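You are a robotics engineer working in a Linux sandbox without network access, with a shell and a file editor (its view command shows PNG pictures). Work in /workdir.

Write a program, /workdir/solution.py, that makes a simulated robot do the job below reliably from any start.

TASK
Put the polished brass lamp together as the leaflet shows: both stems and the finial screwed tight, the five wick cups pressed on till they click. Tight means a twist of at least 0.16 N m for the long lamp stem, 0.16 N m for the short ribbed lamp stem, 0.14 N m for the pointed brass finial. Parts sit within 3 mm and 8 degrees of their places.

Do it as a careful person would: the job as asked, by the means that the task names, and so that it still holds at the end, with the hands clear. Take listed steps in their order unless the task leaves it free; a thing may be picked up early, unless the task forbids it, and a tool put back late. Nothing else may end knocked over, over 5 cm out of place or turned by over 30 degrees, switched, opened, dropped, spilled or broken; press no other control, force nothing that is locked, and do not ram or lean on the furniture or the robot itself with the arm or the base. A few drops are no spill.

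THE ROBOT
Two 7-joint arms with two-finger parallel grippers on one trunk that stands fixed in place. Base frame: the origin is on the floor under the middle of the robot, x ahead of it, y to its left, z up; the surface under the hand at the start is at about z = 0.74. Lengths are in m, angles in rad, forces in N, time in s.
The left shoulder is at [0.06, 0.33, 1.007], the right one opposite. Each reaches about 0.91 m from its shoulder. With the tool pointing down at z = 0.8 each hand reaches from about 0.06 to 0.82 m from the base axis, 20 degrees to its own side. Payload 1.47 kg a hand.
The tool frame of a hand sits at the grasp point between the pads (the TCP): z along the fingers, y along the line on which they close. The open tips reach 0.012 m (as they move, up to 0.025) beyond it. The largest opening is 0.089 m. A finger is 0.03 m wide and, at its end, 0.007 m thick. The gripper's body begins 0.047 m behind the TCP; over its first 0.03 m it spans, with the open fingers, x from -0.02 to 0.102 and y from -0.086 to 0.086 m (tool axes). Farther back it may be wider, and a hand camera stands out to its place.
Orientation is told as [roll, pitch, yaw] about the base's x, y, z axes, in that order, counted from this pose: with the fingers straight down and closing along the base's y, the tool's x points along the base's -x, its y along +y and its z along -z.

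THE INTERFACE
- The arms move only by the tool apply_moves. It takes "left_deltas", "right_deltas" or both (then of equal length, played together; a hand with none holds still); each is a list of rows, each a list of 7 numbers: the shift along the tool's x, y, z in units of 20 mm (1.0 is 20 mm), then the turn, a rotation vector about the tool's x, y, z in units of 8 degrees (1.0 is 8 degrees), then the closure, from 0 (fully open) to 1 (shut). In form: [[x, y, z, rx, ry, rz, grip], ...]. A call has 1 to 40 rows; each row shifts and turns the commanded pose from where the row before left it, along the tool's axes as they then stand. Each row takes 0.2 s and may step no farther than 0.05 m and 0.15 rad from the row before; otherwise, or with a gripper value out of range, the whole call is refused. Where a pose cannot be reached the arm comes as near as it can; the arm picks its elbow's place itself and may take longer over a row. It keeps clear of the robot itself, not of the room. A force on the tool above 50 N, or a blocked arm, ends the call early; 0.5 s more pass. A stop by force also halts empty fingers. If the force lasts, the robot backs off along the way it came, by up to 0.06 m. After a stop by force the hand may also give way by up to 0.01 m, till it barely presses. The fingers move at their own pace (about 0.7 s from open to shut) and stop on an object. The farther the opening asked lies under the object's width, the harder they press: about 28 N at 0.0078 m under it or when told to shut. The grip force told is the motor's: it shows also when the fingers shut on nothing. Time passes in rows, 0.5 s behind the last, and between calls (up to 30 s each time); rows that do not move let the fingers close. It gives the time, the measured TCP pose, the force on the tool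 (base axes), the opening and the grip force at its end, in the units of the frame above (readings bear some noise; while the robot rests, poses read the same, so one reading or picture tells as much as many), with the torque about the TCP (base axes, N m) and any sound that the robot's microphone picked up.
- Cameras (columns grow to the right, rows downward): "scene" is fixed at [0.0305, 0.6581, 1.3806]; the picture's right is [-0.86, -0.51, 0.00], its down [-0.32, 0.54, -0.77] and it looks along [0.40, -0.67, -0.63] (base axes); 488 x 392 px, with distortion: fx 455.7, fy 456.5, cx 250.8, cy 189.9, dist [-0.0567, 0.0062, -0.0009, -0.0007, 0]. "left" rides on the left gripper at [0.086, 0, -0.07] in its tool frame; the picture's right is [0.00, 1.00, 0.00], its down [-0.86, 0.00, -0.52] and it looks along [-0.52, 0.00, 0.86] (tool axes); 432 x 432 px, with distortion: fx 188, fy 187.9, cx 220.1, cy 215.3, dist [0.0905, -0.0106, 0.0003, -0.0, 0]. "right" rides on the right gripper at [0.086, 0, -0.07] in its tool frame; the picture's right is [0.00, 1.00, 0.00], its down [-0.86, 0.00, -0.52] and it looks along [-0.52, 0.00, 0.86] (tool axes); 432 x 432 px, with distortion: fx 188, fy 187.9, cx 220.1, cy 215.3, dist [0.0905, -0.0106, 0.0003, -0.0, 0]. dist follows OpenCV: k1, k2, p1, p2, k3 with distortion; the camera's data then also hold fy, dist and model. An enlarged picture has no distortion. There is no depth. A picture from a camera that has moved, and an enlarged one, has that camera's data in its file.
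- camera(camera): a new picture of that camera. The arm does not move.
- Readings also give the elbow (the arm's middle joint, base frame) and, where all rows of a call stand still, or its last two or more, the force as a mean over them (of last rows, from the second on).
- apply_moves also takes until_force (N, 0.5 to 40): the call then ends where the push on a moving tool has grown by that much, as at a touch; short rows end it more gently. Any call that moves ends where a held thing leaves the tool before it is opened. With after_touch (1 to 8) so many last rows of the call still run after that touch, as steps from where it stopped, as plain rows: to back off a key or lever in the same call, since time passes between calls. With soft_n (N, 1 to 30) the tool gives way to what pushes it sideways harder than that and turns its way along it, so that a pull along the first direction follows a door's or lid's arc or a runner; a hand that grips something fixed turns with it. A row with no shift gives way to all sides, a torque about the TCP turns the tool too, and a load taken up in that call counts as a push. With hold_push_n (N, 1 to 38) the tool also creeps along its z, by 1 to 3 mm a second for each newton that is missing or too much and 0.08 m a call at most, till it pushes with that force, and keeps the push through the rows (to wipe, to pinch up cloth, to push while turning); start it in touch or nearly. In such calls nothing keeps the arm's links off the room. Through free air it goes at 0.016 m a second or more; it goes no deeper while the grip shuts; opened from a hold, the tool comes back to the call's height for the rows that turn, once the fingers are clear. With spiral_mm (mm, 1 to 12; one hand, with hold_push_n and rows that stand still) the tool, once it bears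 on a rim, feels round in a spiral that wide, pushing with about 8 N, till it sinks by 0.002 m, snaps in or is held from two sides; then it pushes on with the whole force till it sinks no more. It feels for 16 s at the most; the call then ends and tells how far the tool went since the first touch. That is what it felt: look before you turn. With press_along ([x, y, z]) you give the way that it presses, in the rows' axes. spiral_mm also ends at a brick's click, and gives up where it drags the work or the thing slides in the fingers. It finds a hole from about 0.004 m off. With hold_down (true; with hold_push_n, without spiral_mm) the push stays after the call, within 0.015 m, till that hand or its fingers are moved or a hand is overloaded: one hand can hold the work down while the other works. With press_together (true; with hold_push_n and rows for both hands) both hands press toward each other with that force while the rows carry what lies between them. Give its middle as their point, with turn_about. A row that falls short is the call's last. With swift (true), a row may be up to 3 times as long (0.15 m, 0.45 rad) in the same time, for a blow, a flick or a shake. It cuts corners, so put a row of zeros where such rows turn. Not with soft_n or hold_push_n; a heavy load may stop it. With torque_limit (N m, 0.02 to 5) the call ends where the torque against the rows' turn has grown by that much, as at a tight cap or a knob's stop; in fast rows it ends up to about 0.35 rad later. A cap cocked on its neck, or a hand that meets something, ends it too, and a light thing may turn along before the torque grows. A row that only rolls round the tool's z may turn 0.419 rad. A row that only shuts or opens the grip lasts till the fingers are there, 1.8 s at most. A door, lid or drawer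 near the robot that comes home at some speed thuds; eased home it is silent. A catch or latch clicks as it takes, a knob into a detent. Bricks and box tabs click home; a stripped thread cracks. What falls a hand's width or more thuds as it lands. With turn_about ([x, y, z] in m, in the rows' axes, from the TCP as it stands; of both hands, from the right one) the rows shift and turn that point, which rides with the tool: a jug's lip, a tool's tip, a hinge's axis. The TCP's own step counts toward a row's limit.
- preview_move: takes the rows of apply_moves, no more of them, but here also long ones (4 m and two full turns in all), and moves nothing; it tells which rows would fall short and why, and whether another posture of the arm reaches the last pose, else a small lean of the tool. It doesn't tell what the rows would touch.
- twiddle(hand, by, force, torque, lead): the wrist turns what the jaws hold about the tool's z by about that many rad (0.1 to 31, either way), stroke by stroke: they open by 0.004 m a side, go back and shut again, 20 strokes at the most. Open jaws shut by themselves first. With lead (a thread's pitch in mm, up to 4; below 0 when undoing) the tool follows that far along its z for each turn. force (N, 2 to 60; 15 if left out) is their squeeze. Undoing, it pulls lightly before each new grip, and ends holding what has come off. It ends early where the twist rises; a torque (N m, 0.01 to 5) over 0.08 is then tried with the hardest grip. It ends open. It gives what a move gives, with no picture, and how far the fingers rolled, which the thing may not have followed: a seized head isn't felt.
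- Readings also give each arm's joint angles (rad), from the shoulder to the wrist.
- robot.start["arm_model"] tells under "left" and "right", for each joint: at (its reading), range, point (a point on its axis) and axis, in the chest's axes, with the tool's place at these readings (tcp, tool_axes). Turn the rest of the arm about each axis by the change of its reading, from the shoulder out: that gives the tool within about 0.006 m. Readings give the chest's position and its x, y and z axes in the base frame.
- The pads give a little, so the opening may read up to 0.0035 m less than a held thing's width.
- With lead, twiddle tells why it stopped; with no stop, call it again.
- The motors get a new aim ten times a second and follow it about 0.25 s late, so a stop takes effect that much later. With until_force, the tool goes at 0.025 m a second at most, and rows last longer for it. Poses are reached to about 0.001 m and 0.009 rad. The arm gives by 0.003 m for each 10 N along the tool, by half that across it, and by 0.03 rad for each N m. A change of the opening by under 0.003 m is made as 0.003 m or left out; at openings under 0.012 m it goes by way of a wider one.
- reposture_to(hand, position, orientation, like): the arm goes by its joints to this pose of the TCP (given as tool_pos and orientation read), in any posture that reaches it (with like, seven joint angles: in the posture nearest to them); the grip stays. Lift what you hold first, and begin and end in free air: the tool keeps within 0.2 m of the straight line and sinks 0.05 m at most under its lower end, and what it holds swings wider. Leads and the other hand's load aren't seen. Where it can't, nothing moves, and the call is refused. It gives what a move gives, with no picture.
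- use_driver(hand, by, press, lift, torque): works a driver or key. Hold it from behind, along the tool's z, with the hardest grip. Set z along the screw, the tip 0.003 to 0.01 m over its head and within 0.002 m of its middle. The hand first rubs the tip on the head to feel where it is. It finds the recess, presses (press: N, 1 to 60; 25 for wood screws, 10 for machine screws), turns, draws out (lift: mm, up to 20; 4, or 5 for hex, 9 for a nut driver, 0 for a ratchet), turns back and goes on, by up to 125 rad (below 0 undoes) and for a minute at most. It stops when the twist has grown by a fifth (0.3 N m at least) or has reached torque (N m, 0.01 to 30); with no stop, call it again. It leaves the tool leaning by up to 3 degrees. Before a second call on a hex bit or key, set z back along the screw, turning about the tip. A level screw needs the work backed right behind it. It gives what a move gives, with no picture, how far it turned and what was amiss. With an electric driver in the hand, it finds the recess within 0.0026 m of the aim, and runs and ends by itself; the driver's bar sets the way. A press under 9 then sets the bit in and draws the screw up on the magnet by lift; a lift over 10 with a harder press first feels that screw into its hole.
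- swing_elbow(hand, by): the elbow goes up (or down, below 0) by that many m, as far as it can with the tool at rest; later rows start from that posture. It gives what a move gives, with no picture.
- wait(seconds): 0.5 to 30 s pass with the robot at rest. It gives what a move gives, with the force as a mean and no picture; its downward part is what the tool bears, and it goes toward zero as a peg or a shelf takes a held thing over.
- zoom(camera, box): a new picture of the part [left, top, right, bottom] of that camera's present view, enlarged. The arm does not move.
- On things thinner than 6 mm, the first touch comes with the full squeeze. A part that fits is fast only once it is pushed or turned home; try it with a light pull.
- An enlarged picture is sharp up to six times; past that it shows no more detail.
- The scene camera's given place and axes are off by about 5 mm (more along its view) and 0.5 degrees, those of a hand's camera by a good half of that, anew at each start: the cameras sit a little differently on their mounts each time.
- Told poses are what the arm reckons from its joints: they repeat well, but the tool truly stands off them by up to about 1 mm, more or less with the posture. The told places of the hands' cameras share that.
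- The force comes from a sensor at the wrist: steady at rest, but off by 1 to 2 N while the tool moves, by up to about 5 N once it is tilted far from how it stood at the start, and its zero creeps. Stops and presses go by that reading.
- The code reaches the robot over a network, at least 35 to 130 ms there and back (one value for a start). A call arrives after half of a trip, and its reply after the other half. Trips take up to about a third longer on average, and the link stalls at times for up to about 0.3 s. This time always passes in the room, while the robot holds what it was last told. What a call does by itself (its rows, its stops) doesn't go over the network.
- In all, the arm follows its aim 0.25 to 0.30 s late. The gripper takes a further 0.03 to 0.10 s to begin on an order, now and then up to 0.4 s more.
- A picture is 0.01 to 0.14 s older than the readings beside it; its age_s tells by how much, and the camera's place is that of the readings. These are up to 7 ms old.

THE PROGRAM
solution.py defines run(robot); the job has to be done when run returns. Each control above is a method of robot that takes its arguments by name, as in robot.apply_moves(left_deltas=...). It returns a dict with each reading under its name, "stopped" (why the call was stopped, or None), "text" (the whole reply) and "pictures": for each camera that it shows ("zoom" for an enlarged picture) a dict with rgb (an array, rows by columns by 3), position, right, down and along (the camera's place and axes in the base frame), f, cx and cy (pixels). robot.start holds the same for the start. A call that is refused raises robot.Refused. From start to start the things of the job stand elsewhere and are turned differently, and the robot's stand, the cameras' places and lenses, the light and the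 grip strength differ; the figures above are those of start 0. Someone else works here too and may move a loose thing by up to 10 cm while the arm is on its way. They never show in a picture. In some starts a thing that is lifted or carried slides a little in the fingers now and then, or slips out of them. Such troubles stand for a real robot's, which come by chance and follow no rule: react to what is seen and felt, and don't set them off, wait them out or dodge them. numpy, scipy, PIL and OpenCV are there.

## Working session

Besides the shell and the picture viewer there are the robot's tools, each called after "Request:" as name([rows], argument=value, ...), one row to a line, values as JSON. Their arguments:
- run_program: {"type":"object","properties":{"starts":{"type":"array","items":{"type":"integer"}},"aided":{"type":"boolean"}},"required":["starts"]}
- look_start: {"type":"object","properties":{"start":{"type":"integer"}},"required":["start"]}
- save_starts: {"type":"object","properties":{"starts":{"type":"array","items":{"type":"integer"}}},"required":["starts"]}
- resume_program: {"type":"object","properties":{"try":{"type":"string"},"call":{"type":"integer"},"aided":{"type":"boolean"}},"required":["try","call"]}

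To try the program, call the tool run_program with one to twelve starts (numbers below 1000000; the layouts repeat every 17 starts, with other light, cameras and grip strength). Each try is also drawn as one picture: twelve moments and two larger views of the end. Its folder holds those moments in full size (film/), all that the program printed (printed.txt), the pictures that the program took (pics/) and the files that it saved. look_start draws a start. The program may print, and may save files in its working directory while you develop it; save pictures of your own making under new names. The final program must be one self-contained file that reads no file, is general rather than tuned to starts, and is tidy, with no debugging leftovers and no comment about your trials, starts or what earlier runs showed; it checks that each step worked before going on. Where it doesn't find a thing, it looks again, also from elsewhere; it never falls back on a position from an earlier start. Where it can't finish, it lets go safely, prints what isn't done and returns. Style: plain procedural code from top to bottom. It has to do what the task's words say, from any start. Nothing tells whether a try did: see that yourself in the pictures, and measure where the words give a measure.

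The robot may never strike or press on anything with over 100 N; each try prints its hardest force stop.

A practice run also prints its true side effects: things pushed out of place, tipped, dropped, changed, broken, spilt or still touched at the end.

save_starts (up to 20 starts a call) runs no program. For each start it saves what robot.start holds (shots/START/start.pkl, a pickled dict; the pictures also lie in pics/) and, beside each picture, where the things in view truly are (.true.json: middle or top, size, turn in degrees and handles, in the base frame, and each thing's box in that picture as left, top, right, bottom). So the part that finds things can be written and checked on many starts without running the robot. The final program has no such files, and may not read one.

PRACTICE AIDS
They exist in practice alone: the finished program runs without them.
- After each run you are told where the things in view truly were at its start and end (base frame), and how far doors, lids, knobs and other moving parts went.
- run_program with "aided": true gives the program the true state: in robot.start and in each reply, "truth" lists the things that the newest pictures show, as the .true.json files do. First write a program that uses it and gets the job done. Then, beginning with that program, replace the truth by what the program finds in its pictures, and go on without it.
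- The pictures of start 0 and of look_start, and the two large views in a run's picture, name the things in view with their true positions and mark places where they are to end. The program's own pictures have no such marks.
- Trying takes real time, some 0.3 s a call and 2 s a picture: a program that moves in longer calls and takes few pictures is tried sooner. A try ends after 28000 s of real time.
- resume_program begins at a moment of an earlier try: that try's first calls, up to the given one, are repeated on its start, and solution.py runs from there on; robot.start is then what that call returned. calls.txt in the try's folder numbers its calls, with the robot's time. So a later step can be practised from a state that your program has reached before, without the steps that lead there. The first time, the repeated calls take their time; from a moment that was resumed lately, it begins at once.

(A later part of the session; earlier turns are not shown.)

```bash
cd /workdir/dev; cat s6_work.py
```

```text
# ---------------------------------------------------------------- picking and setting down

# For a grip from above: the height of the finger tips over the part's base, and its width there.
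TOP_GRIP = {"dish": (0.006, 0.024), "bead": (0.003, 0.0315), "long": (0.062, 0.028), "ring": (0.012, 0.025),
            "short": (0.017, 0.028), "cup": (0.012, 0.035), "bowl": (0.009, 0.024), "finial": (0.014, 0.027)}
WAIST_WIDTH = {"long": 0.0295, "short": 0.028, "finial": 0.027, "cup": 0.035, "bead": 0.0315}
BACK_OFF = 0.09
LAMP_ZONE = 0.165


def is_upright(thing):
    return tilt_of(thing) < (0.45 if thing.kind in ("dish", "bowl", "ring") else 0.3)


def grasp_pose(thing, grasp):
    """The tool pose of a grasp: slanted from the part's axis towards a side, with the camera towards its top."""
    axis = thing.R[:, 2]
    side = grasp.side - (grasp.side @ axis) * axis
    side /= norm(side)
    z = -axis * np.cos(grasp.slant) - side * np.sin(grasp.slant)
    x = (axis * np.sin(grasp.slant) - side * np.cos(grasp.slant)) * grasp.flip
    contact = thing.p + grasp.height * axis
    return contact - grasp.aside * x - (tip_reach(grasp.width) - grasp.depth) * z, np.column_stack([x, np.cross(z, x), z])


def top_grasps(thing):
    height, width = TOP_GRIP[thing.kind]
    return [Record(side=heading(yaw), slant=0.0, flip=1, height=height, depth=0.0, aside=0.0, width=width, cost=0.0)
            for yaw in np.arange(24) * np.pi / 12]


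def side_grasps(thing):
    """Grasps of a part's waist that are slanted from its axis. Deep grips cost the least."""
    kind, tilt = thing.kind, tilt_of(thing)
    if kind not in WAIST:
        return []
    if is_upright(thing):
        ways_in = [(heading(yaw), slant, 1) for yaw in np.arange(12) * np.pi / 6 for slant in (0.4, 0.8)]
    else:
        side = UP if tilt < 2.9 else heading(0)
        ways_in = [(side, tilt - lean, 1) for lean in (0.6, 0.52, 0.44, 0.35, 0.26, 0.13, 0.0, -0.3, -0.6)]
        ways_in += [(side, tilt - lean, -1) for lean in (0.0, -0.3, 0.3, 0.6)]
    return [Record(side=side, slant=slant, flip=flip, height=WAIST[kind], depth=depth, aside=aside,
                   width=WAIST_WIDTH[kind], cost=(0.012 - depth) * 250 + abs(aside) * 60)
            for side, slant, flip in ways_in for depth in (0.012, 0.01, 0.0085, 0.007)
            for aside in (0.0, 0.003, 0.006, -0.004)]


def clear_grasps(thing, grasps):
    """Those grasps for which there is room, each with its pose and opening, the best first."""
    tree, skins, clear, taken = obstacles(thing), {}, [], {}
    for grasp in sorted(grasps, key=lambda grasp: grasp.cost):
        way = (*grasp.side, grasp.slant, grasp.flip)
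        if taken.get(way, 0) >= 3:
            continue
        grasp.pose = grasp_pose(thing, grasp)
        for spare, fine in ((0.014, 0.0), (0.008, 1.0)):
            grasp.opening = grasp.width + spare
            for width in (grasp.opening, grasp.width):
                if width not in skins:
                    skins[width] = gripper_skin(width)
            room = room_at(grasp.pose, skins[grasp.width], tree)
            for back in (0.0, 0.012, 0.025, 0.045, 0.07):
                if room > 0.0025:
                    room = min(room, room_at(backed_off(grasp.pose, back), skins[grasp.opening], tree))
            if room > 0.0025:
                grasp.cost += fine + 300 * max(0.012 - room, 0)
                clear.append(grasp)
                taken[way] = taken.get(way, 0) + 1
                break
    return sorted(clear, key=lambda grasp: grasp.cost)


def plan_pick(hand, thing, grasp, tree):
    """The joint angles after the part is lifted, or None if the hand can't get there."""
    above = backed_off(grasp.pose, BACK_OFF)
    if not within_reach(hand, grasp.pose):
        return None
    found = route(hand, reading(hand, "joint angles"), pose_of(hand), above, gripper_skin(grasp.opening), tree)
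    if found and follows(hand, found[1], line(above, grasp.pose)[1:], tree) is not None:
        return found[1]
    return None


def look_closely(hand, thing):
    """Refits a part from close by, and makes sure that nothing has been put beside it."""
    view = close_up(hand, thing, 0.045)
    spread = [0.008, 0.008, 0.0007, 0.03, 0.03, 0.04]
    again = fit(thing, [view], LEVEL if thing.level else spread, 0.0002)
    again = fit(again, [view], LEVEL if thing.level else spread, 0.0002, 0.002)
    note('close', mm(middle_of(again) - middle_of(thing)), 'ax', norm(again.R[:, 2] - thing.R[:, 2]), 'm', again.match, again.seen, 'abs', absence(again, [view]), err(again))
    others = [other for other in state.loose if other is not thing]
    if again.match < 0.6 or again.seen < 0.025 or absence(again, [view]) > 0.12:
        state.loose = others
        raise Retry(f"the {thing.kind} is not where it was", thing.p)
    state.loose = others + [again]
    strange = (view.label == BRASS) & ~cover(view, state.loose + [state.lamp], 0.005)
    strange = overhead(view, strange, state.table_height + 0.02) & state.table
    if cv2.distanceTransform(strange, cv2.DIST_L2, 5).max() * MAP_CELL > 0.008 and not state.warned:
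        state.warned = True
        raise Retry(f"something new lies beside the {thing.kind}", thing.p)
    state.warned = False
    return again


def pick(hand, thing, grasp):
    note('PICK', hand, thing.kind, middle_of(thing), 't', tilt_of(thing), *([] if grasp.slant == 0 else ['s', grasp.slant, grasp.flip, 'd', grasp.depth, grasp.aside]))
    set_opening(hand, grasp.opening)
    if travel(hand, [backed_off(grasp.pose, BACK_OFF)]) is None:
        state.refused.append(grasp.pose)
        raise Retry(f"the {thing.kind} can't be reached that way")
    pause(hand, 1)
    thing = look_closely(hand, thing)
    pose = grasp_pose(thing, grasp)
    if room_at(pose, gripper_skin(grasp.opening), obstacles(thing), -0.001) < 0.001:
        raise Retry(f"there is no room for that grip on the {thing.kind}")
    if not previewed(hand, preview_poses(hand, [], [pose])):
        state.refused.append(grasp.pose)
        raise Retry(f"the {thing.kind} can't be reached that way")
    clear = max((corners_of(thing) - pose[0]) @ -pose[1][:, 2]) + 0.03
    near = backed_off(pose, min(clear, 0.045))
    glide(hand, near)
    settle(hand, near, 0.0007)
    touched = glide(hand, pose, until_force=6)
    short_by = (pose[0] - pose_of(hand)[0]) @ pose[1][:, 2]
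    if touched and short_by > 0.003:
        glide(hand, backed_off(pose, BACK_OFF))
        raise Retry(f"the fingers met something above the {thing.kind}", thing.p)
    if not touched:
        settle(hand, pose)
    set_opening(hand, 0)
    pause(hand, 1)
    state.loose = [other for other in state.loose if other is not thing]
    note('gripped', mm(opening_of(hand)), 'TOUCHED' * touched, mm((pose_of(hand)[0] - pose[0]) @ pose[1]), reading(hand, 'wrist_force'))
    if abs(opening_of(hand) + 0.001 - grasp.width) > 0.004:
        set_opening(hand, grasp.opening)
        glide(hand, backed_off(pose, BACK_OFF))
        raise Retry(f"the fingers missed the {thing.kind}", thing.p)
    held = in_tool(pose_of(hand), thing)
    held.p[1] -= (held.p + grasp.height * held.R[:, 2])[1]
    held.width, held.grasp = opening_of(hand), grasp
    state.held[hand] = held
    glide(hand, backed_off(pose, 0.02), step=0.007)
    glide(hand, backed_off(pose, BACK_OFF), step=0.02)


def look_at_load(hand):
    """Measures how the part now sits between the fingers."""
    held, pose = state.held[hand], pose_of(hand)
    view = close_up(hand, in_world(hand, held), 0.012)
    best = None
    for slid, spread in ((0.0, [0.002, 0.0005, 0.001, 0.01, 0.03, 0.1]), (0.004, [0.004, 0.0005, 0.004, 0.02, 0.2, 0.2])):
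        guess = in_world(hand, held)
        guess.p = guess.p - slid * UP
        again = fit(fit(guess, [view], spread, 0.0002, 0.005, pose[1]), [view], spread, 0.0002, 0.002, pose[1])
        note('load', mm(in_tool(pose, again).p - held.p), 'ax', in_tool(pose, again).R[:2, 2] - held.R[:2, 2], 'm', again.match, again.seen, err(again), 'was', err(in_world(hand, held)))
        if best is None or again.seen > 1.15 * best.seen:
            best = again
    if best.match > 0.5 and best.seen > 0.02:
        state.held[hand] = in_tool(pose, copy_of(best, sightings=[]))
    return state.held[hand]


def pose_for(held, p, R):
    """The tool pose that brings a held part to this pose."""
    frame = R @ held.R.T
    return p - frame @ held.p, frame


def standing_frame(held, yaw):
    """The part's frame when it stands upright and the tool is turned to this yaw."""
    axis = held.R[:, 2] * [1, 0, 1]
    frame = tool_frame(yaw, np.arctan2(axis[0], -axis[2]))
    normal = np.cross(frame @ held.R[:, 2], UP)
    return rot(normal) @ frame @ held.R


def resting_frames(held, upright, was):
    """Frames in which a held part can be set down: upright, or else as it rested before."""
    if upright:
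        return [standing_frame(held, yaw) for yaw in np.arange(16) * np.pi / 8]
    return [rot(UP * yaw) @ was.R for yaw in np.arange(16) * np.pi / 8]


def reaches_lamp(hand, kind):
    top = state.lamp.p + UP * (SEATS[kind] + TOP_GRIP[kind][0] + 0.05)
    return within_reach(hand, (top, FINGERS_DOWN))


def free_spots(thing, upright, takers=HANDS):
    """Flat places clear of the lamp, the edges and other parts, from which the thing can be taken to the lamp."""
    radius = np.hypot(*thing.shape.points[:, :2].T).max() if upright else thing.shape.middle[2]
    size = int(2 * (radius + 0.01) / MAP_CELL)
    flat = ndimage.maximum_filter(state.floor, size) == ndimage.minimum_filter(state.floor, size)
    inside = ndimage.distance_transform_edt(np.pad(state.table, 1))[1:-1, 1:-1] * MAP_CELL
    spots = cell_points(0.0)
    spots[..., 2] = state.floor
    chosen = (flat & (inside > radius + 0.045) & (ndimage.maximum_filter(state.bank, 90) == 0))[::12, ::12]
    spots = spots[::12, ::12][chosen]
    gap = obstacles(thing).query(spots + 0.012 * UP)[0] - radius
    hands = [hand for hand in takers if reaches_lamp(hand, thing.kind)] or HANDS
    costs = []
    for spot, room in zip(spots, gap):
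        far = norm((spot - state.lamp.p)[:2])
        easy = any(SIDE[hand] * spot[1] > -0.12 and within_reach(hand, (spot + 0.24 * UP, FINGERS_DOWN))
                   and within_reach(hand, (spot * [0.9, 1, 1] + 0.03 * UP, FINGERS_DOWN)) for hand in hands)
        if room > 0.035 and far > LAMP_ZONE + 0.015 + max(radius - 0.02, 0) and spot[0] > 0.24 and easy:
            costs.append((norm(spot - thing.p) + 0.7 * far + 3 * max(0.06 - room, 0), tuple(spot)))
    return [np.array(spot) for _, spot in sorted(costs)]


def resting_pose(held, spot, R):
    corners = held.shape.points @ R.T
    middle = R @ held.shape.middle
    return pose_for(held, spot - middle * [1, 1, 0] - corners[:, 2].min() * UP, R)


def plan_set_down(hand, joints, start, held, frames, spots, without=None):
    """Yields spots and frames in which the hand can set the part down and get away again."""
    loaded, opened, tries = gripper_skin(held.width, held), gripper_skin(held.width + 0.013), 0
    shoulder, tree = state.arms[hand].points[0], obstacles(without)
    for spot in [spot for spot in spots if SIDE[hand] * spot[1] > -0.14][:70]:
        poses = [(resting_pose(held, spot, R), R) for R in frames]
        outward = (spot - shoulder) / norm(spot - shoulder)
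        poses.sort(key=lambda pair: norm(rotvec(pair[0][1].T @ start[1])) * 0.1 + abs(pair[0][1][:, 2] @ outward - 0.6))
        poses = (pair for pair in poses if within_reach(hand, pair[0]) and all(
            room_at(backed_off(pair[0], back), opened, tree, 0.0005, 0.01) >= 0.01 for back in (0, 0.035, 0.07)))
        for (pose, R), _ in zip(poses, range(5)):
            tries += 1
            if tries > 30:
                return
            above, away = raised(pose, 0.035), backed_off(pose, 0.07)
            found = route(hand, joints, start, above, loaded, tree, low=True)
            after = follows(hand, found[1], line(above, pose)[1:] + line(pose, away)[1:], tree) if found else None
            placed = copy_of(held, p=pose[0] + pose[1] @ held.p, R=R)
            if after is not None and way_out(hand, after, away, opened, obstacles(without, [placed])):
                yield Record(spot=spot, R=R, legs=found[0], pose=pose)


def set_down(hand, upright, was, spots):
    held = look_at_load(hand)
    plans = plan_set_down(hand, reading(hand, "joint angles"), pose_of(hand), held, resting_frames(held, upright, was),
                          spots)
    plan = next((plan for plan in plans
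                 if previewed(hand, preview_poses(hand, plan.legs, [plan.pose, backed_off(plan.pose, 0.07)]))), None)
    if plan is None:
        return False
    note('SET DOWN', plan.spot, split_frame(plan.pose[1]))
    go(hand, plan.legs)
    pause(hand, 1)
    held = look_at_load(hand)
    R = standing_frame(held, split_frame(plan.pose[1])[0]) if upright else plan.R
    pose = resting_pose(held, plan.spot, R)
    settle(hand, raised(pose, 0.012), 0.002)
    touched = glide(hand, raised(pose, -0.008), until_force=3)
    note('down', touched, mm(pose_of(hand)[0] - pose[0]))
    thing = in_world(hand, held)
    if upright:
        thing = copy_of(new_thing(held.kind, np.append(thing.p[:2], plan.spot[2]), rot(UP * yaw_of(thing))), level=True)
    state.loose.append(thing)
    let_go(hand, 0.07)
    return True


def let_go(hand, back):
    width, state.held[hand] = opening_of(hand), None
    set_opening(hand, width + 0.013)
    pose = pose_of(hand)
    glide(hand, backed_off(pose, 0.02), step=0.01)
    glide(hand, backed_off(pose, back))


def hands_for(thing):
    return sorted(HANDS, key=lambda hand: -SIDE[hand] * thing.p[1] + 0.05 * state.parked[hand])


def not_refused(grasps):
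    return [grasp for grasp in grasps if not any(
        norm(grasp.pose[0] - p) < 0.01 and norm(rotvec(grasp.pose[1].T @ R)) < 0.3 for p, R in state.refused)]


def shift(thing, takers=HANDS):
    """Moves a part to a free spot and stands it up there, or, failing that, lays it down there as it lay."""
    tree = obstacles()
    grasps = not_refused(clear_grasps(thing, side_grasps(thing) + (top_grasps(thing) if is_upright(thing) else [])))
    for upright in (True, False)[:2 - is_upright(thing)]:
        spots = free_spots(thing, upright, takers)
        suited = [grasp for grasp in grasps if not upright or (grasp.flip > 0 and grasp.slant < 1.35)]
        suited.sort(key=lambda grasp: grasp.cost + (2 * grasp.slant if upright else abs(grasp.slant - tilt_of(thing))))
        failures = []
        for grasp, hand in [(grasp, hand) for grasp in suited for hand in hands_for(thing) if spots]:
            held = copy_of(in_tool(grasp.pose, thing), width=grasp.width)
            frames = resting_frames(held, upright, thing)
            way = (hand, round(grasp.slant, 1), grasp.flip)
            if failures.count(way) > 2 or not within_reach(hand, grasp.pose) or lowest_point(held, frames[0]) < 0.0005:
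                continue
            joints = plan_pick(hand, thing, grasp, tree)
            start = backed_off(grasp.pose, BACK_OFF)
            if joints is not None and next(plan_set_down(hand, joints, start, held, frames, spots, thing), None):
                take_turn(hand)
                pick(hand, thing, grasp)
                if not set_down(hand, upright, thing, spots):
                    raise Retry(f"no place was found for the {thing.kind}")
                return True
            failures += [way] * (1 if is_upright(thing) and joints is None else 2)
    return False


def lowest_point(held, R):
    """How far the gripper stays above the surface on which the held part stands in this frame."""
    p, frame = resting_pose(held, np.zeros(3), R)
    skin = gripper_skin(held.width)
    return (skin.points @ frame[2] - skin.padding).min() + p[2]
```

```bash
cd /workdir/dev; cat s7_lamp.py dev_tail.py
```

```text
# ---------------------------------------------------------------- putting parts on the lamp

STEPS = ["dish", "bead", "long", "ring", "bead", "short", "cup", "cup", "cup", "cup", "cup", "bowl", "finial"]
# The height of the highest seat of each kind above the base of the foot.
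SEATS = {"dish": 0.046, "bead": 0.18, "long": 0.086, "ring": 0.156, "short": 0.2, "cup": 0.172, "bowl": 0.244,
         "finial": 0.266}
SCREWED = ("long", "short", "finial")
PITCH = 0.0015
TWIST = 0.24


def open_seats(kind):
    """Where a part of this kind goes next, in the lamp's axes, and how far the stud or peg stands above that."""
    if kind == "cup":
        pegs = [PEG_RADIUS * heading(k * FIFTH) + SEATS["cup"] * UP for k in range(5)]
        return [peg for peg in pegs if all(norm(peg - part.p) > 0.01 for part in state.mounted)], 0.008
    seat = SEATS[kind] if kind != "bead" or any(part.kind == "ring" for part in state.mounted) else 0.066
    return [seat * UP], max(corners_of(part)[:, 2].max() for part in state.mounted) - seat


def mounting_poses(held, near_yaw):
    """Pairs of a seat and the tool pose that holds the part just above its stud or peg, the handiest first."""
    seats, stud = open_seats(held.kind)
    frames = [standing_frame(held, yaw) for yaw in near_yaw + np.arange(24) * np.pi / 12]
    if held.kind == "bowl":
        frames = [state.lamp.R @ rot(UP * (k + 0.5) * FIFTH) for k in range(5)]
    options = []
    for seat in seats:
        for R in frames:
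            pose = pose_for(held, state.lamp.p + state.lamp.R @ seat + stud * UP, R)
            cost = 0.2 * abs(wrap(split_frame(pose[1])[0] - near_yaw))
            if held.kind == "cup":
                cost += 3 * (1 - pose[1][:, 0] @ state.lamp.R @ seat / PEG_RADIUS)
            if held.kind == "ring":
                cost += 2 * abs(wrap(np.arctan2(R[1, 0], R[0, 0]) - np.pi, FIFTH))
            options.append((cost, seat, pose))
    return [option[1:] for option in sorted(options, key=lambda option: option[0])]


def plan_mount(hand, joints, start, held, tree):
    """Ways to carry the part to a seat on the lamp."""
    loaded, opened = gripper_skin(held.width, held), gripper_skin(held.width + 0.012)
    stud, tries = open_seats(held.kind)[1], 0
    for seat, pose in mounting_poses(held, split_frame(start[1])[0]):
        seated = raised(pose, -stud)
        if held.kind == "cup" and min(room_at(at, opened, tree) for at in (seated, raised(pose, 0.02))) < 0.008:
            continue
        for hover in (0.04, 0.015):
            if not within_reach(hand, raised(pose, hover)):
                continue
            tries += 1
            if tries > 30:
                return
            found = route(hand, joints, start, raised(pose, hover), loaded, tree, low=True)
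            if found and follows(hand, found[1], line(raised(pose, hover), seated)[1:], tree) is not None:
                yield Record(seat=seat, legs=found[0], seated=seated)
                break


def fetch(kind):
    """Takes a part of this kind from above with a hand that can bring it to the lamp; tells which hand."""
    for _ in range(4):
        freshen()
        things = [thing for thing in state.loose if thing.kind == kind]
        if not things:
            raise Retry(f"the {kind} is missing")
        things.sort(key=lambda thing: norm(thing.p - state.lamp.p))
        tree, unable = obstacles(), set()
        for thing in [thing for thing in things if is_upright(thing)]:
            grasps, others = not_refused(clear_grasps(thing, top_grasps(thing))), obstacles(thing)
            for hand in hands_for(thing):
                yaw = split_frame(pose_of(hand)[1])[0]
                grasps.sort(key=lambda grasp: grasp.cost + 0.2 * abs(wrap(split_frame(grasp.pose[1])[0] - yaw)))
                for grasp in grasps[:8] if hand not in unable else []:
                    joints = plan_pick(hand, thing, grasp, tree)
                    if joints is None or abs(joints[6]) > TURNING_LIMIT:
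                        continue
                    held = copy_of(in_tool(grasp.pose, thing), width=grasp.width)
                    if next(plan_mount(hand, joints, backed_off(grasp.pose, BACK_OFF), held, others), None):
                        take_turn(hand)
                        pick(hand, thing, grasp)
                        return hand
                    unable.add(hand)
                    break
        if not any(shift(thing, [hand for hand in HANDS if hand not in unable]) for thing in things):
            raise Retry(f"no grip on the {kind} was found", things[0].p)
    raise Retry(f"the {kind} could not be brought within reach")


def roll(hand, angle, step, lead=0.0, **options):
    """Turns the tool about its own z, following a thread of this lead."""
    count = int(abs(angle) / step) + 1
    row = [0, 0, lead * angle / (2 * np.pi) / count / 0.02, 0, 0, angle / count / np.radians(8), state.closure[hand]]
    before = winding_of(hand)
    stopped = drive(hand, [[float(value) for value in row]] * count, **options)
    return stopped, before - winding_of(hand)


def wind_back(hand):
    roll(hand, 0.9 * (winding_of(hand) - TURNING_LIMIT), 0.41)


def aim_at_seat(hand, seat):
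    """Looks at the part and the lamp; tells the tool pose in which the part sits on the seat."""
    pause(hand, 1)
    held = look_at_load(hand)
    if not locate_lamp([close_up(hand, state.lamp, 0.012)]):
        view = panorama(hand)
        view.hidden |= cover(view, [in_world(hand, held)], 0.008)
        view.label[view.hidden] = UNKNOWN
        if not locate_lamp([view], 0.13):
            raise Retry("the lamp is not where it was", state.lamp.p)
        return None
    R = standing_frame(held, split_frame(pose_of(hand)[1])[0])
    if held.kind == "bowl":
        R = rot(UP * wrap(yaw_of(state.lamp) + FIFTH / 2 - np.arctan2(R[1, 0], R[0, 0]), FIFTH)) @ R
    if norm(held.R[:, 2] + UP) < 0.025:
        R = tool_frame(split_frame(R @ held.R.T)[0]) @ held.R
    return pose_for(held, state.lamp.p + state.lamp.R @ seat, R)


def height_over(hand, seated):
    return pose_of(hand)[0][2] - seated[0][2]


def lower_onto(hand, seated, stud, enough):
    """Lowers the part over the stud until it touches down; feels for the hole if it lands on the stud's end."""
    above = raised(seated, stud + 0.004)
    glide(hand, above, step=0.015)
    settle(hand, above)
    glide(hand, raised(seated, -0.006), until_force=5)
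    note('lowered', mm(height_over(hand, seated)), 'of', stud * 1e3, mm(pose_of(hand)[0] - seated[0])[:2], reading(hand, 'wrist_force'))
    if height_over(hand, seated) > enough:
        pause(hand, 2, hold_push_n=9, spiral_mm=5)
        note('spiral', mm(height_over(hand, seated)), mm(pose_of(hand)[0] - seated[0])[:2], state.reading['stopped'], [k for k in state.reading['text'].split('\n') if 'spiral' in k or 'touch' in k])
        glide(hand, (np.append(pose_of(hand)[0][:2], seated[0][2] - 0.006), seated[1]), until_force=5)
        note('lowered again', mm(height_over(hand, seated)))
    return height_over(hand, seated) <= enough


def twist_on(hand):
    pause(hand, 3)
    return float(reading(hand, "ft_torque")[2])


def screw_in(hand, seated):
    """Turns a part that sits in the start of its thread until it is tight. Tells whether the thread caught."""
    held = state.held[hand]
    p, R = pose_of(hand)
    angle = 0.9 * (winding_of(hand) + TURNING_LIMIT)
    pivot = in_world(hand, held).p * [1, 1, 0]
    poses = [(pivot + rot(-UP * a) @ (p - pivot) - UP * (PITCH * a / (2 * np.pi) + min(a, 0.5) * 0.002), rot(-UP * a) @ R)
             for a in np.linspace(0, angle, int(angle / 0.145) + 2)]
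    stopped = drive(hand, rows_along(hand, poses), torque_limit=0.12)
    pause(hand, 2)
    before, start = reading(hand, "wrist_force")[2], pose_of(hand)
    note('first stroke', angle, stopped, mm(height_over(hand, seated)), reading(hand, 'wrist_force'), reading(hand, 'ft_torque'))
    weight = state.free_force
    glide(hand, raised(start, 0.006), until_force=max(before - weight, 0) + 4)
    pause(hand, 2)
    note('pull', mm(height_over(hand, seated)), reading(hand, 'wrist_force'), 'free', weight)
    if stopped or pose_of(hand)[0][2] - start[0][2] > 0.0045:
        return False
    glide(hand, start)
    turned, seat_found = angle, False
    for stroke in range(9):
        state.held[hand] = None
        set_opening(hand, held.width + 0.009)
        upright = tool_frame(split_frame(pose_of(hand)[1])[0])
        left = max(0.006 - PITCH * turned / (2 * np.pi), 0)
        grip = state.lamp.p + UP * (SEATS[held.kind] + TOP_GRIP[held.kind][0] + tip_reach(held.width) + left)
        glide(hand, (grip, upright))
        wind_back(hand)
        settle(hand, (grip, tool_frame(split_frame(pose_of(hand)[1])[0])))
        zero = twist_on(hand)
        set_opening(hand, 0)
        state.held[hand] = held
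        if not seat_found:
            angle = 0.9 * (winding_of(hand) + TURNING_LIMIT)
            seat_found, made = roll(hand, angle, 0.41 if turned < 4.2 * np.pi else 0.2, PITCH, torque_limit=0.07)
            turned += made
            note('stroke', stroke, seat_found, turned / 2 / np.pi, reading(hand, 'wrist_force'), reading(hand, 'ft_torque'), 'zero', zero, opening_of(hand))
        while seat_found and winding_of(hand) > 0.1 - TURNING_LIMIT:
            twist = twist_on(hand) - zero
            note('twist', twist, turned / 2 / np.pi, reading(hand, 'wrist_force'))
            if twist > TWIST:
                return turned > 5 * np.pi
            turned += roll(hand, np.clip((TWIST + 0.02 - twist) / 0.7, 0.05, 0.2), 0.06)[1]
            if turned > 11 * np.pi:
                raise Stuck(f"the {held.kind} does not get tight")
    raise Stuck(f"the {held.kind} does not get tight")


def heard_click():
    return "click" in state.reading["text"].lower()


def press_on(hand, seated):
    """Presses a cup down on its peg. Tells whether it clicked."""
    here = pose_of(hand)
    glide(hand, raised(here, -0.022), until_force=36)
    note('press', mm(height_over(hand, seated)), reading(hand, 'wrist_force'), {k: v for k, v in state.reading.items() if 'sound' in k or 'hear' in k}, state.reading['text'][:400] if heard_click() else '')
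    return heard_click()


def put_on(hand):
    """Carries the part in the hand to its seat and fixes it there."""
    kind = state.held[hand].kind
    stud = open_seats(kind)[1]
    for _ in range(5):
        plans = plan_mount(hand, reading(hand, "joint angles"), pose_of(hand), state.held[hand], obstacles())
        plan = next((plan for plan in plans if previewed(hand, preview_poses(hand, plan.legs, [plan.seated]))), None)
        if plan is None:
            raise Retry(f"no way to the lamp was found for the {kind}")
        go(hand, plan.legs)
        if kind in SCREWED:
            wind_back(hand)
        hover = pose_of(hand)
        seated = aim_at_seat(hand, plan.seat)
        if seated is None or norm((seated[0] - hover[0])[:2]) > 0.012:
            continue
        state.free_force = reading(hand, "wrist_force")[2]
        if kind in SCREWED:
            done = lower_onto(hand, seated, stud, stud + 0.0005) and screw_in(hand, seated)
        elif kind == "cup":
            done = lower_onto(hand, seated, stud, stud - 0.001) and press_on(hand, seated)
        else:
            done = lower_onto(hand, seated, stud, stud - 0.005) and height_over(hand, seated) < 0.003
        note('PUT', kind, done)
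        if done:
            part = in_tool((state.lamp.p, state.lamp.R), in_world(hand, state.held[hand]))
            add_to_lamp(kind, plan.seat, yaw_of(part))
            top = corners_of(state.lamp)[:, 2].max() if kind != "cup" else corners_of(part)[:, 2].max() + state.lamp.p[2]
            let_go(hand, top + 0.042 - pose_of(hand)[0][2])
            return
        glide(hand, raised(seated, stud + 0.012), step=0.01)
    raise Retry(f"the {kind} did not go on")


def add_to_lamp(kind, seat, yaw):
    if kind == "ring":
        state.lamp.R = rot(UP * yaw) @ state.lamp.R
    state.mounted.append(new_thing(kind, seat, rot(UP * yaw * (kind == "bowl"))))
    shape = make_shape([piece @ part.R.T + part.p for part in state.mounted for piece in part.shape.pieces],
                       np.vstack([part.shape.skin @ part.R.T + part.p for part in state.mounted]))
    state.lamp = copy_of(state.lamp, shape=shape)


# ---------------------------------------------------------------- the job

def persist(action, attempts=8):
    """Carries out an action; after a mishap, frees the hands, looks again and tries anew."""
    trouble = None
    for _ in range(attempts):
        try:
            if trouble:
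                free_hands()
                search(trouble.place)
            return action()
        except Retry as error:
            print("Trying again:", error)
            note('RETRY', str(error))
            trouble = error
    raise Stuck(str(trouble))


def free_hands():
    for hand in HANDS:
        held = state.held[hand]
        if held:
            thing = in_world(hand, held)
            upright = norm(held.R[:, 2] + UP) < 1.25
            if not set_down(hand, upright, thing, free_spots(thing, upright)):
                raise Stuck(f"no place was found to set the {held.kind} down")


def needs_shifting(thing):
    in_the_way = norm((middle_of(thing) - state.lamp.p)[:2]) < LAMP_ZONE and thing.kind in ("cup", "bowl", "finial", "short")
    return not is_upright(thing) or in_the_way


def lay_out():
    """Stands up what lies, and clears the space round the lamp while it is still low."""
    for _ in range(16):
        freshen()
        things = sorted(filter(needs_shifting, state.loose), key=lambda thing: norm(middle_of(thing) - state.lamp.p))
        if not any(shift(thing) for thing in things):
            return


def find_all():
    if missing():
        raise Retry("not all parts were found: " + ", ".join(missing()))


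def mount(kind):
    put_on(fetch(kind))


def assemble():
    persist(lay_out)
    for kind in STEPS:
        persist(lambda: mount(kind))


def set_up(robot):
    state.robot, state.reading = robot, dict(robot.start)
    state.arms = {hand: read_arm(hand) for hand in HANDS}
    state.mount, state.cast = {hand: np.zeros(6) for hand in HANDS}, {}
    state.closure, state.held = {hand: 0.0 for hand in HANDS}, {hand: None for hand in HANDS}
    state.parked = {hand: False for hand in HANDS}
    state.shapes, state.loose, state.mounted, state.lamp = SHAPES, [], [], None
    state.refused, state.warned, state.table_height = [], False, TABLE_HEIGHT
    set_ground(np.full(MAP_SIZE, TABLE_HEIGHT), np.zeros(MAP_SIZE))


def run(robot):
    set_up(robot)
    try:
        for hand in HANDS:
            p, R = pose_of(hand)
            glide(hand, (np.append(p[:2], max(p[2], 1.06)), R))
        persist(first_survey)
        persist(find_all, 3)
        assemble()
        print("The lamp is put together.")
    except Stuck as error:
        print("Not finished:", error)
    for hand in HANDS:
        try:
            park(hand)
        except Retry as error:
            print("Not parked:", error)
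    travel("left", [(np.array([0.3, 0.2, 1.1]), tool_frame(yaw)) for yaw in (-0.9, -0.5)])


# ---- development shim
import pickle as _pk, time as _time, traceback as _tb, gzip as _gz
np.set_printoptions(precision=3, suppress=True, linewidth=250)
_LOG = open('dev.txt', 'w')
_NAMES = {'wide drip dish':'dish','brass bead':'bead','five-armed lamp ring':'ring','five-lipped oil bowl':'bowl','long lamp stem':'long','short ribbed lamp stem':'short','small wick cup':'cup','pointed brass finial':'finial','brass lamp foot':'foot'}
def _fmt(a):
    if isinstance(a, (float, np.floating)): return '%.3g' % round(a, 3) if abs(a) < 100 else '%.0f' % a
    if isinstance(a, np.ndarray): return '[' + ' '.join(_fmt(float(x)) for x in a.ravel()) + ']'
    if isinstance(a, (list, tuple)): return '(' + ', '.join(map(_fmt, a)) + ')'
    if isinstance(a, dict): return '{' + ', '.join('%s:%s' % (k, _fmt(v)) for k, v in a.items()) + '}'
    return str(a)
def mm(a): return np.round(np.asarray(a) * 1e3, 1)
def note(*a):
    print('%d/%d' % (getattr(state, 'reading', {}).get('clock', 0), _N[0]), *map(_fmt, a), file=_LOG, flush=True)
_N, _T = [0], [[]]
def err(thing):
    ts = [t for t in _T[0] if _NAMES.get(t['name']) == thing.kind]
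    if not ts: return ''
    m = thing.p + thing.R @ SHAPES[thing.kind].middle
    t = min(ts, key=lambda t: norm(m - t['centre']))
    return 'ERR%s t%d/%d' % (_fmt(mm(m - t['centre'])), round(np.degrees(tilt_of(thing))), t.get('tilt', -1))
def snap(tag):
    d = {k: v for k, v in vars(state).items() if k not in ('robot', 'shapes', 'ground', 'wide_ground')}
    strip = lambda t: t and Record(**{**vars(t), 'sightings': [], 'shape': None if t.shape is state.shapes[t.kind] else t.shape})
    d['loose'] = [strip(t) for t in state.loose]; d['mounted'] = [strip(t) for t in state.mounted]; d['lamp'] = strip(state.lamp)
    d['held'] = {h: strip(t) for h, t in state.held.items()}
    d['reading'] = {k: v for k, v in state.reading.items() if k != 'pictures'}
    d['floor'] = state.floor.astype(np.float32); d['bank'] = state.bank.astype(np.float32)
    _pk.dump(d, _gz.open('snap_%04d_%s.gz' % (_N[0], tag), 'wb', 1))
def _snapping(name):
    inner = globals()[name]
    def outer(*a, **k):
        snap(name); return inner(*a, **k)
    globals()[name] = outer
for _name in ('lay_out', 'mount', 'search'): _snapping(_name)
class _Spy:
    def __init__(s, robot): s._r = robot; s.start = robot.start; s.Refused = robot.Refused; s._f = open('calls.pkl', 'wb'); _pk.dump(('start', {}, dict(robot.start)), s._f)
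    def __getattr__(s, name):
        def f(**kw):
            _N[0] += 1
            try: r = getattr(s._r, name)(**kw)
            except s.Refused as e:
                _N[0] -= 1; note('REFUSED', name, str(e)[:200]); raise
            q = dict(r)
            if q.get('truth'): _T[0] = q['truth']
            if q.get('pictures'): q['pictures'] = {k: {**p, 'rgb': cv2.imencode('.png', p['rgb'])[1]} for k, p in q['pictures'].items()}
            _pk.dump((name, kw, q), s._f); s._f.flush()
            snd = [v for k, v in r.items() if 'sound' in k or 'microphone' in k or 'hear' in k]
            if snd and snd[0]: note('SOUND', snd)
            return r
        return f
_run = run
def run(robot):
    t0 = _time.time()
    try: _run(_Spy(robot))
    except Exception: note(_tb.format_exc()); raise
    finally: note('END real %.0f s cpu %.0f s' % (_time.time() - t0, _time.process_time()))
```

```bash
cd /workdir; ls; ls runs 2>/dev/null | tail -30; cat dev/lg; cat dev/ed.py; cat dev/mock.py
```

```text
__pycache__
dev
pics
runs
shots
solution.py
start0
002_start7
003_start0
004_start0
005_start17
006_start17
006_start34
006_start51
006_start68
007_start17
007_start68
008_start68
009_start68
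010_start68
011_start0
011_start1
011_start2
011_start3
011_start4
011_start5
011_start6
011_start7
011_start8
012_start17
013_start18
013_start19
013_start20
013_start21
#!/bin/bash
# lg run from to [exclude-regex]: the dev log between two call numbers
awk -F'[/ ]' -v a=$2 -v b=$3 '$2>=a && $2<=b' /workdir/runs/$1/dev.txt | grep -v "^[0-9/]* \(${4:-XXXX}\)" | cut -c1-${W:-200}
def sub(f,a,b,n=1):
    s=open(f).read(); assert s.count(a)>=1,(f,a); open(f,'w').write(s.replace(a,b) if n==0 else s.replace(a,b,n))
def func(f,name,new):
    """Replaces a top-level function."""
    import re
    s=open(f).read(); m=re.search(r'^def %s\(.*?(?=^\S|\Z)'%name,s[:],re.S|re.M)
    i=s.index('def %s('%name) if s.startswith('def %s('%name) else s.index('\ndef %s('%name)+1
    j=re.search(r'^\S',s[i+4:].split('\n',1)[1],re.M)
    head=len(s[i:].split('\n',1)[0])+1
    end=i+head+j.start() if j else len(s)
    open(f,'w').write(s[:i]+(new.strip('\n')+('\n\n\n' if j else '\n') if new.strip() else '')+s[end:])
"""Runs the planner on a kinematic stand-in for the robot, from a snapshot."""
import sys,time,gzip,pickle,glob
import numpy as np
from replay import restore
FILES=['s1_base.py','s2_see.py','s3_find.py','s4_move.py','s5_look.py','s6_work.py','s7_lamp.py']
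np.set_printoptions(precision=2,suppress=True,linewidth=200)
def load():
    g={'note':lambda *a:None,'mm':lambda a:0,'err':lambda t:'','snap':lambda t:0}
    for f in FILES: exec(compile(open('/workdir/dev/'+f).read(),f,'exec'),g)
    return g
def read(path):
    return pickle.load((gzip.open if path.endswith('gz') else open)(path,'rb'))
class Mock:
    class Refused(Exception): pass
    def __init__(s,g,log):
        s.g=g; s.st=g['state']; s.log=log; s.width=0.03; s.t=0
        s.q={h:np.array(s.st.reading[h+'_joint angles']) for h in g['HANDS']}
        s.cmd={h:g['posture'](h,s.q[h])[:2] for h in g['HANDS']}; s.w={h:s.st.reading[h+'_grip_width'] for h in g['HANDS']}
        s.st.reading.update(s.reply())
    def short(s,m):
        if s.t>getattr(s,'ts',-99)+60: s.log(m); s.ts=s.t
    def reply(s,stopped=None):
        r={'stopped':stopped,'text':'','clock':s.t}
        for h in s.q:
            p,R=s.g['posture'](h,s.q[h])[:2]; M=R@s.g['FINGERS_DOWN'].T
            r[h+'_tool_pos']=p; r[h+'_orientation']=[np.arctan2(M[2,1],M[2,2]),-np.arcsin(M[2,0]),np.arctan2(M[1,0],M[0,0])]
            r[h+'_joint angles']=s.q[h]; r[h+'_grip_width']=s.w[h]; r[h+'_wrist_force']=[0,0,0]; r[h+'_ft_torque']=[0,0,0]
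        return r
    def apply_moves(s,**k):
        g=s.g
        for h in s.q:
            for row in k.get(h+'_deltas',[]):
                p,R=s.cmd[h]; row=np.array(row); s.t+=0.2
                assert np.linalg.norm(row[:3])*0.02<=0.0501 and np.linalg.norm(row[3:6])*np.radians(8)<=(0.15 if abs(row[[3,4]]).max()>1e-9 else 0.419),row
                for f in (0.5,1):
                    pose=(p+R@row[:3]*0.02*f,R@g['rot'](row[3:6]*np.radians(8)*f))
                    q=s.q[h]
                    for _ in range(8):
                        P,Q,pts,ax=g['posture'](h,q); e=np.concatenate([pose[0]-P,g['rotvec'](pose[1]@Q.T)])
                        if np.linalg.norm(e)<1e-5: break
                        J=np.vstack([np.cross(ax,P-pts).T,ax.T]); q=q+J.T@np.linalg.solve(J@J.T+1e-6*np.eye(6),e)
                    lim=s.st.arms[h].range
                    if np.linalg.norm(e)>1e-3 or (q<lim[:,0]).any() or (q>lim[:,1]).any(): s.short(f'!SHORT {h} {q}')
                    s.q[h]=q
                s.cmd[h]=pose; s.w[h]=s.width if row[6]>0.99 else 0.089*(1-row[6])
        s.t+=0.7
        return s.reply()
    def preview_move(s,**k): return {}
    def reposture_to(s,hand,position,orientation,like):
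        g=s.g; q=np.array(like,float); pose=(np.array(position),g['rot']([0,0,orientation[2]])@g['FINGERS_DOWN'])
        for _ in range(30):
            P,Q,pts,ax=g['posture'](hand,q); e=np.concatenate([pose[0]-P,g['rotvec'](pose[1]@Q.T)])
            J=np.vstack([np.cross(ax,P-pts).T,ax.T]); q=q+0.5*np.linalg.pinv(J)@e
        s.q[hand]=q; s.cmd[hand]=pose; s.t+=3; s.log('~'+hand[0]+(str(q) if abs(q-like).max()>0.3 else ''))
        return s.reply()
def setup(path,log=print):
    g=load(); restore(g,read(path)); st=g['state']; st.robot=m=Mock(g,log)
    st.loose=[t for t in st.loose]
    g['look_closely']=lambda hand,thing:thing
    g['look_at_load']=lambda hand,*a:st.held[hand]
    g['close_up']=lambda *a:None; g['locate_lamp']=lambda *a,**k:True; g['search']=lambda place:None
    pick=g['pick']
    def pick2(hand,thing,grasp):
        m.width=grasp.width
        log('%s%s:%s%s'%(hand[0],'',thing.kind,'' if grasp.slant==0 else '(t%.1f s%.2f f%d d%.0f)'%(g['tilt_of'](thing),grasp.slant,grasp.flip,grasp.depth*1e3)))
        return pick(hand,thing,grasp)
    g['pick']=pick2
    sd=g['set_down']
    def sd2(*a,**k):
        r=sd(*a,**k); t=st.loose[-1]; log('>%s%s'%(t.p[:2],'' if t.level else 'LYING') if r else '>FAIL'); return r
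    g['set_down']=sd2
    def lower(hand,seated,stud,enough):
        g['glide'](hand,g['raised'](seated,0.0)); return True
    g['lower_onto']=lower; g['press_on']=lambda *a:True
    def screw(hand,seated):
        g['roll'](hand,g['reading'](hand,'joint angles')[6]+1.0,0.41); return True
    g['screw_in']=screw
    g['print']=lambda *a:log('!'+' '.join(map(str,a)))
    return g
def job(path):
    out=[]; g=setup(path,out.append); t=time.process_time()
    try:
        g['assemble']()
    except g['Stuck'] as e: out.append('!STUCK '+str(e))
    except Exception:
        import traceback; out.append(traceback.format_exc())
    return '%s cpu %.0f robot %.0f: '%(path.split('/')[-2],time.process_time()-t,g['state'].robot.t)+' '.join(out)[:1500]
if __name__=='__main__':
    from multiprocessing import Pool
    with Pool(2) as p:
        for r in p.imap(job,sys.argv[1:]): print(r,flush=True)
```

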